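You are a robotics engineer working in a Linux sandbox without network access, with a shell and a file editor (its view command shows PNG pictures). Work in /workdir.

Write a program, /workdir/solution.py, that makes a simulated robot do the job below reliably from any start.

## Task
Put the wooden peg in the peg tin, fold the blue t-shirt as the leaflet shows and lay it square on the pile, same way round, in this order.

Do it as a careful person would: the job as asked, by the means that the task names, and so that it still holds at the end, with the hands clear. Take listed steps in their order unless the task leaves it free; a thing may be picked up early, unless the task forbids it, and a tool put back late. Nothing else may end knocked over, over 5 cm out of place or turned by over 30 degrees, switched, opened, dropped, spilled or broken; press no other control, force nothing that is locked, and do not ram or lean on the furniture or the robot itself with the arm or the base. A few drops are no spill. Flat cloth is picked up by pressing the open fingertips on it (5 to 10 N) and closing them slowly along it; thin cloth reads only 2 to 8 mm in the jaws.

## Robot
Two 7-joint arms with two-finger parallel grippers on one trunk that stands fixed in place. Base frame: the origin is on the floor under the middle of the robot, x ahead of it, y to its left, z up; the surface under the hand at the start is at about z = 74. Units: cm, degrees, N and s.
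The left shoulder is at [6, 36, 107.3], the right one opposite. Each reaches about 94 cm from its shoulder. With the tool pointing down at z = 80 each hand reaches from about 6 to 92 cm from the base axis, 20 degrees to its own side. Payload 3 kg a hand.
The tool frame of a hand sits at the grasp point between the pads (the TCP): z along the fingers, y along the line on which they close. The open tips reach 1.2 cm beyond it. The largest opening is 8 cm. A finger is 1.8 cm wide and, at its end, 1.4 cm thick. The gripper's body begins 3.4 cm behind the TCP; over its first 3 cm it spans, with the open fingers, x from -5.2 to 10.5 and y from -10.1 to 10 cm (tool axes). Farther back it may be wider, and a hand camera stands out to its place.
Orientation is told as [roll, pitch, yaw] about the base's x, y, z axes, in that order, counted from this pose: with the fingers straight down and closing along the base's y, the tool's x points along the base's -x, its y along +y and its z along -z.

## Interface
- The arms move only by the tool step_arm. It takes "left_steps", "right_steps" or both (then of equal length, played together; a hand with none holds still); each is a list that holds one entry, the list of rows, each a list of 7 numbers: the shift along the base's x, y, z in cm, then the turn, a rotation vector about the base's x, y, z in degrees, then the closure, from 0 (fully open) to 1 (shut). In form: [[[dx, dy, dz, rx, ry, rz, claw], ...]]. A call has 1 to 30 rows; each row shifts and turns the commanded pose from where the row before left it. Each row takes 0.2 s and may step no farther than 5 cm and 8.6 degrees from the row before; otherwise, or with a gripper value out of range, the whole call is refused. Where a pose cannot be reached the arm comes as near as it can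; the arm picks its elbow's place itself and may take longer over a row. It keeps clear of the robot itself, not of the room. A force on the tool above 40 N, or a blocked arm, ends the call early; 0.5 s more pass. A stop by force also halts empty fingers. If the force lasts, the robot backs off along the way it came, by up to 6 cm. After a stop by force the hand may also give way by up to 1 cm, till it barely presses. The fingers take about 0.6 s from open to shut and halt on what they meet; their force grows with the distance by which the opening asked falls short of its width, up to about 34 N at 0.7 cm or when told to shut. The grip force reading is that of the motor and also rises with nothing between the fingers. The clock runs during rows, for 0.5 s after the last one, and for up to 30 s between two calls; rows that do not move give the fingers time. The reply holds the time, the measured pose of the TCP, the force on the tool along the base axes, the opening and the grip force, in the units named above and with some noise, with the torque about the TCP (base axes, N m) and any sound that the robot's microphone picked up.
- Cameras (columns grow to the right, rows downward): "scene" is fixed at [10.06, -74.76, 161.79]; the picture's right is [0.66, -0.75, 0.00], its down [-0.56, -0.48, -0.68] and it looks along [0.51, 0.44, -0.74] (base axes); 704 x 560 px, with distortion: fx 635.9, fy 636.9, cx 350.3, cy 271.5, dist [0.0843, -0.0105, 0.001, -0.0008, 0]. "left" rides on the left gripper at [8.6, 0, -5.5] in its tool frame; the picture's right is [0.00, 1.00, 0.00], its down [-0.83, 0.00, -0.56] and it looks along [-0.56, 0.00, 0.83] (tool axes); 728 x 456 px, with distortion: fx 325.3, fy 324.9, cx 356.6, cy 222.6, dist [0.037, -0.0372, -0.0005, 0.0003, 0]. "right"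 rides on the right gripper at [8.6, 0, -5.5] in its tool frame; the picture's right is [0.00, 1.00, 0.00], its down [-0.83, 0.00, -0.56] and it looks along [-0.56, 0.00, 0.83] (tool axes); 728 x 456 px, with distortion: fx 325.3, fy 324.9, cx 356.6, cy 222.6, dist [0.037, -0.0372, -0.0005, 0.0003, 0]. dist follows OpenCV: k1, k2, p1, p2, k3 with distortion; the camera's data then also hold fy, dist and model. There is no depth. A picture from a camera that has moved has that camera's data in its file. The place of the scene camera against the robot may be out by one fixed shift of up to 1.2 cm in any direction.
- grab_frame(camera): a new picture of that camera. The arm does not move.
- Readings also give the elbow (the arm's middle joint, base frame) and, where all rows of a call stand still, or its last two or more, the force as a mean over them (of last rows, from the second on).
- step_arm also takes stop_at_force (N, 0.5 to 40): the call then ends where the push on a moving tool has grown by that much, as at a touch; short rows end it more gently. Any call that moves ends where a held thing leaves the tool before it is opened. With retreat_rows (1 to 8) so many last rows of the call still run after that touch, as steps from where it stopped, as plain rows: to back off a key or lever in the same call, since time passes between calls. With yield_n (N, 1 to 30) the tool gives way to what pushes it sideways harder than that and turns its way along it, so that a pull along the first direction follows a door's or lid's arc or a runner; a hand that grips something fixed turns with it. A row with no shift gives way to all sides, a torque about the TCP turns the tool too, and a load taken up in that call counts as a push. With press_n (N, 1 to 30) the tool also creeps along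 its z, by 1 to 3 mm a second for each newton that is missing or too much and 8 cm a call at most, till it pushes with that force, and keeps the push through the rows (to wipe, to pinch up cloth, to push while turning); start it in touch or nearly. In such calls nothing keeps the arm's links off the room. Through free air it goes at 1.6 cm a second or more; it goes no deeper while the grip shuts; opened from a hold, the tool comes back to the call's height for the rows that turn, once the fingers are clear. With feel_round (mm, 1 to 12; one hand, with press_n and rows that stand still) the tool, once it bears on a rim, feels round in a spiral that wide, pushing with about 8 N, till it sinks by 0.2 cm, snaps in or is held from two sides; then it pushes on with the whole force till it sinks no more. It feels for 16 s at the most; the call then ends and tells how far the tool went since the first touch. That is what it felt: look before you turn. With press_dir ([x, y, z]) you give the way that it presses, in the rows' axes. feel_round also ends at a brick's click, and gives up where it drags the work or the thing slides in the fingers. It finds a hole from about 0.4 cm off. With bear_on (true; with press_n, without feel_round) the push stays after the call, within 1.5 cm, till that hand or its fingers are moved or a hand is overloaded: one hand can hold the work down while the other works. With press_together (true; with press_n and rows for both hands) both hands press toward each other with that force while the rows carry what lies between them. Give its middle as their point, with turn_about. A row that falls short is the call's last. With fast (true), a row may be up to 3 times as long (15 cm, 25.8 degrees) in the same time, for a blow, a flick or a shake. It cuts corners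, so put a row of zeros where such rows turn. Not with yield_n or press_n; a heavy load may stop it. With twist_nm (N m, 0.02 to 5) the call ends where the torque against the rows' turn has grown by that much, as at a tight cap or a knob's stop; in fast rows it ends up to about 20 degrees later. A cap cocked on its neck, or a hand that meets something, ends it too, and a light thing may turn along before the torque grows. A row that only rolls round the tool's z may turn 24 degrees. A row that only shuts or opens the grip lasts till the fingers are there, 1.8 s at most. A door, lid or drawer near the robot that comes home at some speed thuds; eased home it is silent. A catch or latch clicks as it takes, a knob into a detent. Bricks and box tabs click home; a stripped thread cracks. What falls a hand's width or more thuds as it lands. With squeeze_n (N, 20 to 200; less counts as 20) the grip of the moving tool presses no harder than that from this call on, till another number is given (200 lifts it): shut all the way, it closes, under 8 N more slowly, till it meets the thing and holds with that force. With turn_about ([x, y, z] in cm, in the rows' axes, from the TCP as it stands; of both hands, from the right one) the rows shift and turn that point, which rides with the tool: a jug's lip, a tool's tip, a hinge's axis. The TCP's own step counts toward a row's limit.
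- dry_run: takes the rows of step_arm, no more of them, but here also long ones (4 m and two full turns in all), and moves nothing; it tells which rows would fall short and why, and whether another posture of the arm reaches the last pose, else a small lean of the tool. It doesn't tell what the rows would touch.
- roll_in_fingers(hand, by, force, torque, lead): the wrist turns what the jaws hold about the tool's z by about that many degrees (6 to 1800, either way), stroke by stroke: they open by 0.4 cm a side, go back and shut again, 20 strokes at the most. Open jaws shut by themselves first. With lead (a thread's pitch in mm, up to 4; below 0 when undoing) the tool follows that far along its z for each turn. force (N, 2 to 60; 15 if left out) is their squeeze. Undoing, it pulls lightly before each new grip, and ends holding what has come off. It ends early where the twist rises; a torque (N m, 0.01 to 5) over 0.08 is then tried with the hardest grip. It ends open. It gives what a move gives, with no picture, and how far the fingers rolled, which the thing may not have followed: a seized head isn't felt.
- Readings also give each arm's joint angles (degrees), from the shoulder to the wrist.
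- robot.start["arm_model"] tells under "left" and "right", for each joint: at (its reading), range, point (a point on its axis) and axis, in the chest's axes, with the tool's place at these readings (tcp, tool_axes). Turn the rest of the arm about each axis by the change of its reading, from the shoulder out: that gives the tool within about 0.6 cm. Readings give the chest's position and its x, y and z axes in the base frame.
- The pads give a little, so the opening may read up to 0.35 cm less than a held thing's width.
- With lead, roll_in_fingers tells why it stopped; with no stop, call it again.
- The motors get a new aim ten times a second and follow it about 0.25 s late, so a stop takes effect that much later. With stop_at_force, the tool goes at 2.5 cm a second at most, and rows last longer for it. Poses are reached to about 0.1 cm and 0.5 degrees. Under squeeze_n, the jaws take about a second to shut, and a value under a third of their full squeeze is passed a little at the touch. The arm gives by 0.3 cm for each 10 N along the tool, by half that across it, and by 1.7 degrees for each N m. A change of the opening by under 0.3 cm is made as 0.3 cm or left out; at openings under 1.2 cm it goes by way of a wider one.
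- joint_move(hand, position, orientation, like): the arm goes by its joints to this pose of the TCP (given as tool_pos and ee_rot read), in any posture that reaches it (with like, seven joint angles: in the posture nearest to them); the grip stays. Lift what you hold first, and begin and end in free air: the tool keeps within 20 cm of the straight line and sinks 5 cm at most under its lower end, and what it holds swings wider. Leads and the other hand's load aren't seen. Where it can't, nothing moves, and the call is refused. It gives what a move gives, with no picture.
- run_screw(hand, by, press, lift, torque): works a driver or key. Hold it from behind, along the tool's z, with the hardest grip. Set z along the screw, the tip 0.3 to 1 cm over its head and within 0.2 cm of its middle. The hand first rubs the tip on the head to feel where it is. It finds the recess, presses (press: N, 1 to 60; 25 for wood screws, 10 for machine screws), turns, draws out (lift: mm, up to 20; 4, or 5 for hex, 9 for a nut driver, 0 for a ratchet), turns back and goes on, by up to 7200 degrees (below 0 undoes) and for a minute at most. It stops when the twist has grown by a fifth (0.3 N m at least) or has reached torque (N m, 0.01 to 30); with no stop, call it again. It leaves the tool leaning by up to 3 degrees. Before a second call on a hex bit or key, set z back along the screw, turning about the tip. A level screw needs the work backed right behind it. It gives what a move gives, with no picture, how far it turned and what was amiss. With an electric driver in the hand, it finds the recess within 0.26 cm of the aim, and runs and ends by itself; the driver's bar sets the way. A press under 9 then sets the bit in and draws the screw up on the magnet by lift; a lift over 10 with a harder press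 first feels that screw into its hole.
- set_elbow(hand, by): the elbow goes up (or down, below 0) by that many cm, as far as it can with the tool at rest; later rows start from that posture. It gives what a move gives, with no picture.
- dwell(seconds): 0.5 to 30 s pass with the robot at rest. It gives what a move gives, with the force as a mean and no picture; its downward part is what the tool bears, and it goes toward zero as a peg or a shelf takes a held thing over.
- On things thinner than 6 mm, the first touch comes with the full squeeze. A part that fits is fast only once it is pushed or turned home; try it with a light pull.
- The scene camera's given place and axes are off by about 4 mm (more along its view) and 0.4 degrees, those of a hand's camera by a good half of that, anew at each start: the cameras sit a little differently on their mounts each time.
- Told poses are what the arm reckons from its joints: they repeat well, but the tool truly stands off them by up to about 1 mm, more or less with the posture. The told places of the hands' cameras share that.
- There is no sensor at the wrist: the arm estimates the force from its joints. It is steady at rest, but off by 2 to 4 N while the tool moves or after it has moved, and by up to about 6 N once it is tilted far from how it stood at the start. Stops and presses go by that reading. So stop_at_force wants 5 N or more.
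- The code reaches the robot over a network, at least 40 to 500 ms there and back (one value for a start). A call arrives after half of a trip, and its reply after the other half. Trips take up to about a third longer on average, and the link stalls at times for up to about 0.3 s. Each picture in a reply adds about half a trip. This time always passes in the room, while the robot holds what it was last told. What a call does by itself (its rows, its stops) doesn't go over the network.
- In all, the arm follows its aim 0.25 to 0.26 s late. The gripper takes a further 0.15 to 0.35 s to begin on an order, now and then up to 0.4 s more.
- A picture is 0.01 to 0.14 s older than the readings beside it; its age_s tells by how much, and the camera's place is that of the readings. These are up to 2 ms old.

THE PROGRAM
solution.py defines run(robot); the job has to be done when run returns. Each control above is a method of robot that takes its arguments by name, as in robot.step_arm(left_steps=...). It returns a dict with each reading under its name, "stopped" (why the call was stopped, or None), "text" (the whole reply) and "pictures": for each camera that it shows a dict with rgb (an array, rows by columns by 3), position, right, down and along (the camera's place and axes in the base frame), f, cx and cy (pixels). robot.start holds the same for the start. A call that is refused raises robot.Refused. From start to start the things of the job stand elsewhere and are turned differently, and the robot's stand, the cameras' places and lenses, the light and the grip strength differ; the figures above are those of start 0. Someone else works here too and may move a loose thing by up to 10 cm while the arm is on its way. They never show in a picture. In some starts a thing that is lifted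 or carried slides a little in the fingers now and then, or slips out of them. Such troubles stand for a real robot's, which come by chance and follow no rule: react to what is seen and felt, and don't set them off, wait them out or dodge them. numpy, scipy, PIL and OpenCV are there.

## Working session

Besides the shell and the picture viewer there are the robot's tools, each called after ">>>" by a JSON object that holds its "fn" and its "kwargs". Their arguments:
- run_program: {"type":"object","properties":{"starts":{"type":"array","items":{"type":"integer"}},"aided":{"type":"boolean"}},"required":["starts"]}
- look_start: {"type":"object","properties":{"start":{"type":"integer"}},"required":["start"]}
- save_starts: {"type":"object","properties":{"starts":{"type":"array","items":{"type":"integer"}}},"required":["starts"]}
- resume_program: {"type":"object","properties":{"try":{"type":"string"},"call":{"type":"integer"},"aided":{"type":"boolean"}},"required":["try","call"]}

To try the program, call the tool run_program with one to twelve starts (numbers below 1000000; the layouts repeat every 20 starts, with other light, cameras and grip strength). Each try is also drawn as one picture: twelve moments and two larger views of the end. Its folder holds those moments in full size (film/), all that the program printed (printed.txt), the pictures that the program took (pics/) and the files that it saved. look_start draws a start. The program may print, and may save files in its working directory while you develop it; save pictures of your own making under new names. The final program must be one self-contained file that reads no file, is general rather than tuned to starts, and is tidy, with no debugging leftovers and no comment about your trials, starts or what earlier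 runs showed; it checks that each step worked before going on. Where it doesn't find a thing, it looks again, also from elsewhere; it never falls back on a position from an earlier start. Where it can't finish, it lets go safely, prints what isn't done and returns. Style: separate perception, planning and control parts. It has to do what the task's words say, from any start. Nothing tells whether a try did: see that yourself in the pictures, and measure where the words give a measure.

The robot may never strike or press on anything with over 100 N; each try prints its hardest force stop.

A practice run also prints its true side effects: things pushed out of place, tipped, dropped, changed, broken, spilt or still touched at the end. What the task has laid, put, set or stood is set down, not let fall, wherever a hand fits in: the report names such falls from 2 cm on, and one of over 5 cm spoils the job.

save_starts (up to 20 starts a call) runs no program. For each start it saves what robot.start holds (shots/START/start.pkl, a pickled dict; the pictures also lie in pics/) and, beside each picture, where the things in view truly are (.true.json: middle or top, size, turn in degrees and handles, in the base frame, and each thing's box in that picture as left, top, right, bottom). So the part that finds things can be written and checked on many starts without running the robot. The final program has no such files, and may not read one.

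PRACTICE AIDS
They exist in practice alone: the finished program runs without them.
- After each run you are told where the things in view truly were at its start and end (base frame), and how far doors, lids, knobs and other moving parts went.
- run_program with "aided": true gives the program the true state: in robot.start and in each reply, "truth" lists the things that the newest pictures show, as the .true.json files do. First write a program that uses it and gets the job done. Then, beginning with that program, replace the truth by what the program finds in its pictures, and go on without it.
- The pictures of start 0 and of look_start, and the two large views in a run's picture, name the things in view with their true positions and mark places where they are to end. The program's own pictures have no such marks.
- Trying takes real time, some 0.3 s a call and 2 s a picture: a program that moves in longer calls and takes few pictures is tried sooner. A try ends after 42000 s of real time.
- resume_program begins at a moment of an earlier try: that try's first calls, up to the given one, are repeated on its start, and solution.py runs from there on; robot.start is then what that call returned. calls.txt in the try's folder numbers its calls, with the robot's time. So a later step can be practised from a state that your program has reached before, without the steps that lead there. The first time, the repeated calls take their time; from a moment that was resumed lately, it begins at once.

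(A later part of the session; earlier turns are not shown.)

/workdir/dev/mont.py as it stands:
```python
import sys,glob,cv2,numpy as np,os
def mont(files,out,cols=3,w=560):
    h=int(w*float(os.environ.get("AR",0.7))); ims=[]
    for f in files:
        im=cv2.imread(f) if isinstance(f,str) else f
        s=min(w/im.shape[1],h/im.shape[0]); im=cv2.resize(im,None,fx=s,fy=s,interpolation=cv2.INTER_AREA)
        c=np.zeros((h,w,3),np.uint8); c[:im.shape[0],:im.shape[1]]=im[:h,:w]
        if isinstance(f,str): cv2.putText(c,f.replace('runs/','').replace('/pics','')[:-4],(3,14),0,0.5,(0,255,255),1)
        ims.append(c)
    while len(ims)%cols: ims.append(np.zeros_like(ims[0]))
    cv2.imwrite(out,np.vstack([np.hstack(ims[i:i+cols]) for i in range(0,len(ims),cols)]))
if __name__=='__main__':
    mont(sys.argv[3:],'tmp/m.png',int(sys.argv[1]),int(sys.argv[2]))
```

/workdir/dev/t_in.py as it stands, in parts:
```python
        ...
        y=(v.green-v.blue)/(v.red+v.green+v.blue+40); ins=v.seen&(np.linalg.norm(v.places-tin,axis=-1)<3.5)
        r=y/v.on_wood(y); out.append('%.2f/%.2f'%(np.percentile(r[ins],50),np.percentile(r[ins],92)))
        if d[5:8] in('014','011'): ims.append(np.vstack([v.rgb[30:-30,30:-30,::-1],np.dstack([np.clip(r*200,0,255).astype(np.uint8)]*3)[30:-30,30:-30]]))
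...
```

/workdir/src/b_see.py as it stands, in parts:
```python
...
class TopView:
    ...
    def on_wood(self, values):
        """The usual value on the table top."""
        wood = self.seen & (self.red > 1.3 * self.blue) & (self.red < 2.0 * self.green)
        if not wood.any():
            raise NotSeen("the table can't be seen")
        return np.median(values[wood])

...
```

View /workdir/tmp/m.png

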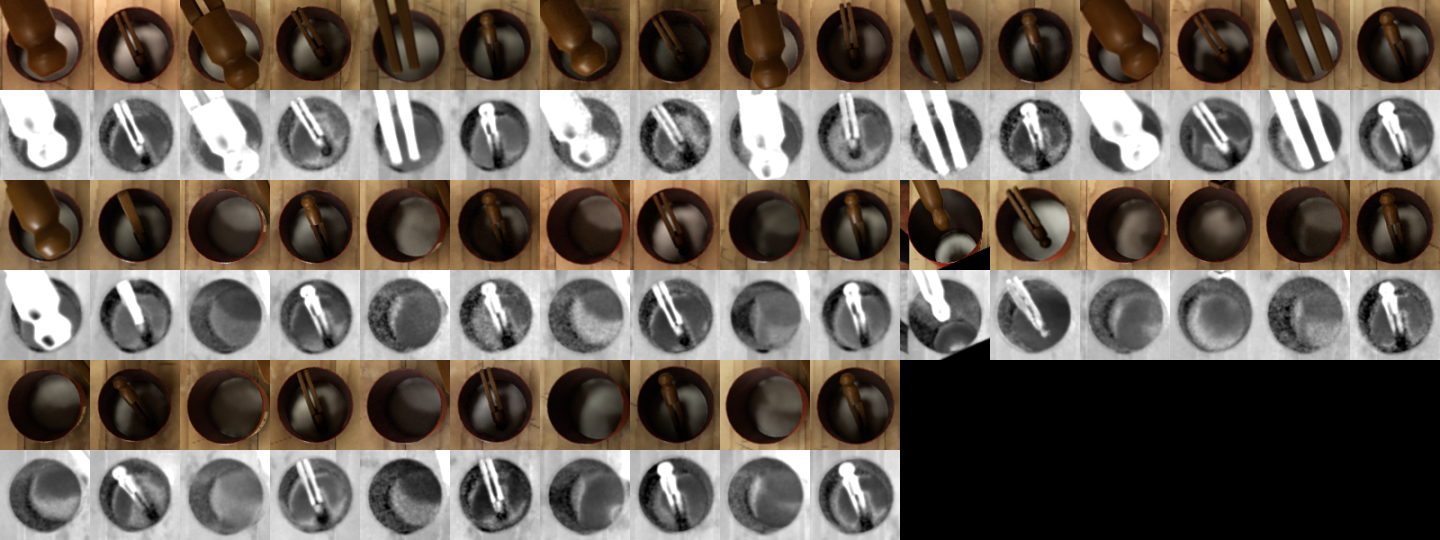

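```bash
cd /workdir && python3 - <<'E'
s=open('dev/t_in.py').read()
s=s.replace("r=y/v.on_wood(y); out.append('%.2f/%.2f'%(np.percentile(r[ins],50),np.percentile(r[ins],92)))","r=y/v.on_wood(y); r=cv2.morphologyEx(r,cv2.MORPH_TOPHAT,cv2.getStructuringElement(cv2.MORPH_ELLIPSE,(21,21))); out.append('%.2f'%np.percentile(r[ins],95))").replace("01[1-4]","01[2-4]")
open('dev/t_in.py','w').write(s)
E
python3 dev/t_in.py; echo; sed -n 60,110p runs/014_start13/log.txt | grep -v truth | cut -c1-300 | grep -n -B8 -A3 '!!' | head -30
```

```text
12/0 0.14 1.16 | 12/1 0.32 1.02 | 12/10 0.23 0.85 | 12/14 1.07 0.72 | 12/15 0.25 0.83 | 12/2 0.29 1.15 | 12/3 0.26 1.09 | 12/4 0.21 0.90 | 12/5 0.14 0.74 | 12/6 0.22 1.00 | 12/7 0.29 1.22 | 13/0 0.13 1.16 | 13/1 0.32 1.02 | 13/10 0.23 0.87 | 13/12 0.20 0.77 | 13/16 0.22 0.68 | 13/18 0.21 1.16 | 13/2 0.28 1.13 | 13/3 0.25 1.08 | 13/4 0.21 0.87 | 13/5 0.14 0.77 | 13/6 0.26 1.03 | 13/9 0.15 0.76 | 14/0 0.14 1.15 | 14/1 0.33 0.95 | 14/11 0.21 0.96 | 14/13 0.13 1.08 | 14/14 1.07 0.73 | 14/17 0.25 0.31 | 14/3 0.25 1.06 | 14/4 0.23 0.88 | 14/5 0.14 0.74 | 14/6 0.23 0.99 | 14/7 0.29 1.19 | 14/8 0.32 1.16 | 
```

```bash
cd /workdir && grep -v truth runs/014_start13/log.txt | grep -A14 "^choice" | head -16 | cut -c1-330; grep -v truth runs/014_start11/log.txt | tail -42 | cut -c1-250
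```

```text
choice [ 0.   8.  -1.5] worst margin 2.0 #2
t=71.8 slide_shirt/reach_in/follow | l [39.4, -20.6, 77.9] [0, 0, 5] F[1, 0, 2] gap 1.98 gf 0 q[36, 46, 26, 100, -28, 41, 81]
t=74.3 slide_shirt/reach_in/follow | r [71.7, -17.7, 78.1] [0, 0, 5] F[-1, 0, 0] gap 2.00 gf 0 q[13, 45, 3, 94, -3, 41, 12]
t=75.4 fold_shirt/slide_shirt/follow | l [39.4, -20.5, 75.2] [0, 0, 5] F[0, -1, 3] gap 1.98 gf 0 q[37, 49, 24, 99, -29, 39, 82] | r [71.7, -17.7, 75.1] [0, 0, 5] F[0, 0, 1] gap 2.00 gf 0 q[13, 48, 3, 93, -4, 38, 13]
t=77.1 fold_shirt/slide_shirt/press | l [39.4, -20.5, 75.0] [0, 0, 5] F[0, -1, 4] gap 1.98 gf 0 q[37, 49, 24, 99, -29, 39, 82] | r [71.7, -17.6, 74.6] [0, 0, 5] F[0, 1, 1] gap 2.00 gf 0 q[13, 49, 3, 93, -4, 38, 13]
t=79.0 fold_shirt/slide_shirt/press_along | l [39.0, -12.7, 74.6] [0, 0, 4] F[2, -2, 4] gap 1.98 gf 0 q[32, 41, 23, 115, -31, 30, 81] | r [71.3, -10.7, 74.5] [0, 0, 4] F[1, 0, 5] gap 2.00 gf 0 q[19, 52, 3, 87, -3, 40, 19]
t=80.3 fold_shirt/slide_shirt/follow | l [38.9, -12.6, 83.5] [0, 0, 4] F[1, 1, 1] gap 1.98 gf 0 q[27, 29, 29, 119, -24, 38, 76] | r [71.2, -10.6, 83.2] [0, 0, 4] F[-2, 1, -2] gap 2.00 gf 0 q[19, 42, 3, 91, -3, 47, 19]
t=83.4 look_at_shirt/look/follow | l [40.1, 41.9, 98.9] [0, 0, 0] F[2, -2, 2] gap 7.97 gf 0 q[-12, -31, 2, 160, 2, 51, -11] | r [57.0, -16.0, 112.8] [0, 20, 0] F[2, 1, 0] gap 8.00 gf 0 q[14, 11, 5, 92, 5, 96, 19]
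SHOW slid [ 36.54 -20.48] ang 8.2 len 44.16 left 8.79..7.37 right -16.56..-16.56 ext 9.1 25.8 a0 -0.0 hemang -0.6
t=88.9 fold_side/reach_in/follow | l [41.2, -35.1, 79.1] [3, 0, 8] F[-1, -1, 1] gap 7.97 gf 0 q[58, 83, 23, 23, -25, 79, 76]
   !! ['left hand out of reach, approached as far as the arm can: row 19 (row 19: the arm is stretched; short by 2.0 cm and 0.0 degrees)']
Traceback (most recent call last):
  File "solution.py", line 1392, in run
    _run(robot)
    ~~~~^^^^^^^
t=161.6 fold_hem/let_go/set_gap | l [74.7, 2.1, 75.9] [0, -12, -83] F[-1, -1, -1] gap 2.52 gf 0 q[10, 62, 21, 72, -11, 42, -56] | r [76.2, -10.6, 75.9] [0, -12, 97] F[0, 0, 1] gap 2.48 gf 0 q[21, 58, -5, 74, 22, 48, -93]
t=163.6 fold_hem/let_go/follow | l [78.2, 2.5, 83.9] [0, -12, -83] F[-1, -1, -1] gap 2.52 gf 0 q[10, 60, 21, 62, -10, 54, -58] | r [79.7, -10.1, 83.9] [0, -12, 97] F[0, 0, 0] gap 2.48 gf 0 q[20, 58, -5, 61, 19, 60, -89]
t=165.2 fold_hem/part_hands/follow | l [78.1, 16.5, 89.8] [0, -12, -83] F[0, -1, 0] gap 2.52 gf 0 q[-5, 46, 24, 80, -7, 53, -68]
t=168.7 look_at_shirt/look/follow | l [40.0, 42.0, 99.0] [0, 0, 0] F[-1, -1, -2] gap 8.01 gf 0 q[-21, -32, 12, 160, 8, 52, -16] | r [67.4, -5.2, 102.9] [0, 20, 0] F[-1, 1, 0] gap 8.01 gf 0 q[36, 47, -23, 53, 23, 102, 18]
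SHOW hem [56.59 -7.04] ang 8.2 len 21.83 left 8.64..8.81 right -8.63..-8.77 ext 9.0 8.8 a0 -0.0 hemang -1.0
t=172.5 look_at_pile/look/follow | l [40.0, 42.0, 99.0] [0, 0, 0] F[0, -1, 0] gap 8.01 gf 0 q[-21, -32, 12, 160, 7, 52, -16] | r [57.6, -64.5, 106.8] [0, 20, 0] F[0, 2, 1] gap 8.01 gf 0 q[11, 26, -45, 89, 7, 90, -35]
SHOW pile [ 41.64 -63.64] ang -4.2 len 22.12 left 8.77..9.26 right -8.80..-9.22 ext 9.2 9.2 a0 -0.0 hemang -0.0
choice [28.7 19.6  0.1] worst margin 2.0 #19
Meeting(home=Frame(origin=array([ 52.67241045, -64.4577949 ]), angle=-4.247984462548694), length=np.float64(28.74705398105001), turn=np.float64(19.56581940226869), stagger=np.float64(0.07770167118339298)) Frame(origin=array([ 49.91313837, -35.9835973
choice [0. 0.] worst margin 6.0 #2
t=177.3 lay_on_pile/turn_packet/follow | r [67.4, -5.4, 75.6] [0, 0, -77] F[-1, 0, 2] gap 8.01 gf 0 q[52, 54, -30, 90, 34, 45, 84]
t=179.3 lay_on_pile/turn_packet/press | r [67.4, -5.5, 75.2] [0, 0, -77] F[-1, -1, 3] gap 8.01 gf 0 q[51, 54, -29, 90, 35, 45, 84]
t=189.1 lay_on_pile/turn_packet/press_along | r [43.9, -14.3, 75.1] [0, 0, 118] F[-1, 0, 5] gap 7.98 gf 0 q[18, 23, 9, 146, -18, 11, -74]
t=190.7 lay_on_pile/turn_packet/follow | r [43.9, -14.4, 86.9] [0, 0, 118] F[-2, 0, -1] gap 8.01 gf 0 q[8, 2, 21, 150, -2, 28, -87]
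t=195.4 lay_on_pile/push_pile/follow | r [51.8, -76.9, 74.7] [0, 0, 86] F[-1, 0, 0] gap 8.01 gf 0 q[-34, 41, -8, 110, 10, 30, -134]
t=208.8 lay_on_pile/push_pile/feel_along | r [52.5, -45.6, 74.7] [0, 0, 105] F[0, 0, 0] gap 8.01 gf 0 q[-7, 26, -3, 139, 5, 14, -121]
PUSH False [-0.2, 0.0, -0.3] [-0.09, -0.06, 0.02]
t=210.6 lay_on_pile/push_pile/follow | r [53.3, -48.5, 87.7] [0, 0, 105] F[0, 1, 0] gap 8.01 gf 0 q[-9, 8, -5, 140, 1, 33, -121]
t=212.9 look_at_pile/look/follow | l [40.0, 42.0, 98.9] [0, 0, 0] F[0, 0, 0] gap 8.01 gf 0 q[-21, -32, 11, 160, 8, 51, -16] | r [52.4, -31.7, 106.8] [0, 20, 60] F[0, 1, 0] gap 8.01 gf 0 q[3, -6, 8, 123, -14, 77, -43]
SHOW pile [ 38.72 -39.31] ang 17.5 len 22.13 left 8.53..9.38 right -8.56..-9.37 ext 9.2 9.2 a0 0.0 hemang 0.6
t=215.2 look_at_shirt/look/follow | l [40.0, 42.0, 99.0] [0, 0, 0] F[-1, -1, 0] gap 8.01 gf 0 q[-21, -32, 11, 160, 8, 52, -16] | r [44.2, -13.9, 102.7] [0, 20, 60] F[0, 0, 1] gap 8.01 gf 0 q[14, -5, 20, 127, -8, 76, -24]
SHOW turned [ 54.14 -10.63] ang 199.1 len 22.14 left 8.47..8.83 right -8.47..-8.79 ext 9.1 8.8 a0 -0.0 hemang 1.0
t=219.3 turn_over/pair_up/follow | l [44.2, -1.0, 85.4] [-6, -19, -70] F[0, 0, -1] gap 8.01 gf 0 q[19, 16, 25, 139, 32, 14, -58] | r [52.4, -24.3, 85.3] [6, -8, 109] F[0, 0, 0] gap 8.01 gf 0 q[2, 12, 10, 136, 9, 39, -104]
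t=221.4 turn_over/take/follow | l [50.9, -5.1, 78.9] [-6, -19, -70] F[-1, 0, 0] gap 8.01 gf 0 q[24, 34, 18, 122, 23, 14, -55] | r [55.1, -17.0, 79.0] [6, -9, 108] F[0, 1, -1] gap 8.01 gf 0 q[10, 27, 10, 127, 8, 34, -98]
edge offset left -0.8374999999999999
edge offset right -0.2609374999999998
t=224.1 turn_over/take/follow | l [50.2, -5.4, 76.0] [-6, -19, -70] F[-1, 0, 1] gap 3.99 gf 0 q[24, 38, 19, 121, 23, 10, -56] | r [54.9, -17.1, 75.9] [6, -8, 108] F[-1, 1, 1] gap 3.99 gf 0 q[10, 31, 9, 126, 7, 30, -97]
t=226.2 turn_over/take/press | l [50.3, -5.8, 74.8] [-6, -19, -70] F[-1, 1, 4] gap 3.99 gf 0 q[25, 40, 18, 120, 23, 9, -55] | r [54.7, -17.0, 74.7] [6, -8, 108] F[1, 0, 7] gap 3.99 gf 0 q[10, 32, 9, 126, 7, 29, -97]
t=229.0 turn_over/take/pinch | l [48.7, -6.5, 74.9] [-6, -19, -70] F[1, 1, 8] gap 0.66 gf 31 q[26, 39, 19, 122, 23, 8, -55] | r [53.1, -17.5, 74.8] [6, -8, 109] F[2, 1, 7] gap 0.63 gf 25 q[10, 30, 10, 129, 7, 27, -98]
t=232.4 lay_on_pile/turn_over/carry | l [39.9, -8.8, 99.4] [0, -19, -71] F[-2, -2, -1] gap 0.63 gf 30 q[36, 0, 16, 135, 13, 28, -30] | r [43.9, -20.8, 99.4] [0, -8, 109] F[-2, 2, 0] gap 0.59 gf 23 q[6, -19, 12, 149, 16, 51, -101]
t=240.1 lay_on_pile/turn_over/carry | l [41.3, -31.8, 80.2] [13, -19, -74] F[0, -1, 2] gap 0.63 gf 30 q[67, 50, -5, 90, -15, 21, 6] | r [45.1, -43.8, 80.3] [-12, -8, 109] F[0, 0, 1] gap 0.59 gf 23 q[-15, 10, 7, 155, 55, 15, -170]
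t=246.8 turn_over/let_go/set_gap | l [41.3, -31.9, 80.2] [12, -19, -74] F[-2, -1, 0] gap 3.53 gf 0 q[67, 50, -5, 90, -15, 21, 6] | r [45.1, -43.8, 80.3] [-12, -8, 108] F[0, 0, 0] gap 3.50 gf 0 q[-15, 10, 6, 155, 55, 15, -170]
t=249.3 turn_over/let_go/follow | l [37.5, -33.0, 88.0] [12, -19, -74] F[-2, 0, 0] gap 3.53 gf 0 q[71, 40, -5, 93, -15, 27, 8] | r [41.3, -45.0, 88.3] [-12, -8, 109] F[0, 1, 0] gap 3.50 gf 0 q[-19, -12, 4, 164, 35, 26, -154]
t=251.6 turn_over/part_hands/follow | l [37.4, -19.1, 94.1] [12, -19, -74] F[-1, -1, 0] gap 3.53 gf 0 q[67, 16, -6, 124, -18, 20, 5]
t=255.0 lay_on_pile/look/follow | l [40.0, 42.0, 99.0] [0, 0, 0] F[-1, -1, 0] gap 7.94 gf 0 q[26, -38, -37, 159, -26, 56, 10] | r [51.7, -31.8, 106.8] [0, 20, 60] F[0, 0, 0] gap 7.98 gf 0 q[-38, -11, 47, 125, -8, 76, -49]
SHOW laid [ 38.72 -39.31] ang 17.5 len 23.74 left 7.64..10.09 right -8.35..-9.04 ext 10.2 9.1 a0 0.5 hemang 0.7
t=258.9 lay_on_pile/push_pile/follow | r [46.6, -23.9, 74.5] [0, 27, 106] F[0, 0, 0] gap 7.98 gf 0 q[-20, 33, 41, 139, -77, 50, -20]
t=272.3 lay_on_pile/push_pile/feel_along | r [53.4, -54.5, 74.6] [0, 27, 86] F[0, 1, 0] gap 7.98 gf 0 q[-44, 34, 25, 128, -78, 40, -38]
PUSH False [-0.3, 1.3, -0.5] [-0.25, 0.07, 0.04]
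t=273.9 lay_on_pile/push_pile/follow | r [53.6, -51.5, 87.6] [0, 27, 86] F[0, 1, -1] gap 7.98 gf 0 q[-47, 12, 35, 136, -54, 43, -55]
t=276.9 lay_on_pile/look/follow | l [40.0, 42.0, 99.0] [0, 0, 0] F[0, 0, 0] gap 7.94 gf 0 q[26, -38, -37, 159, -26, 56, 10] | r [57.6, -64.4, 106.8] [0, 20, 0] F[0, 1, 0] gap 7.98 gf 0 q[-49, 22, 28, 88, -17, 92, -19]
SHOW end [ 41.7  -63.64] ang -4.2 len 22.26 left 8.12..9.77 right -7.97..-9.28 ext 10.1 9.3 a0 -0.7 hemang 1.5
```

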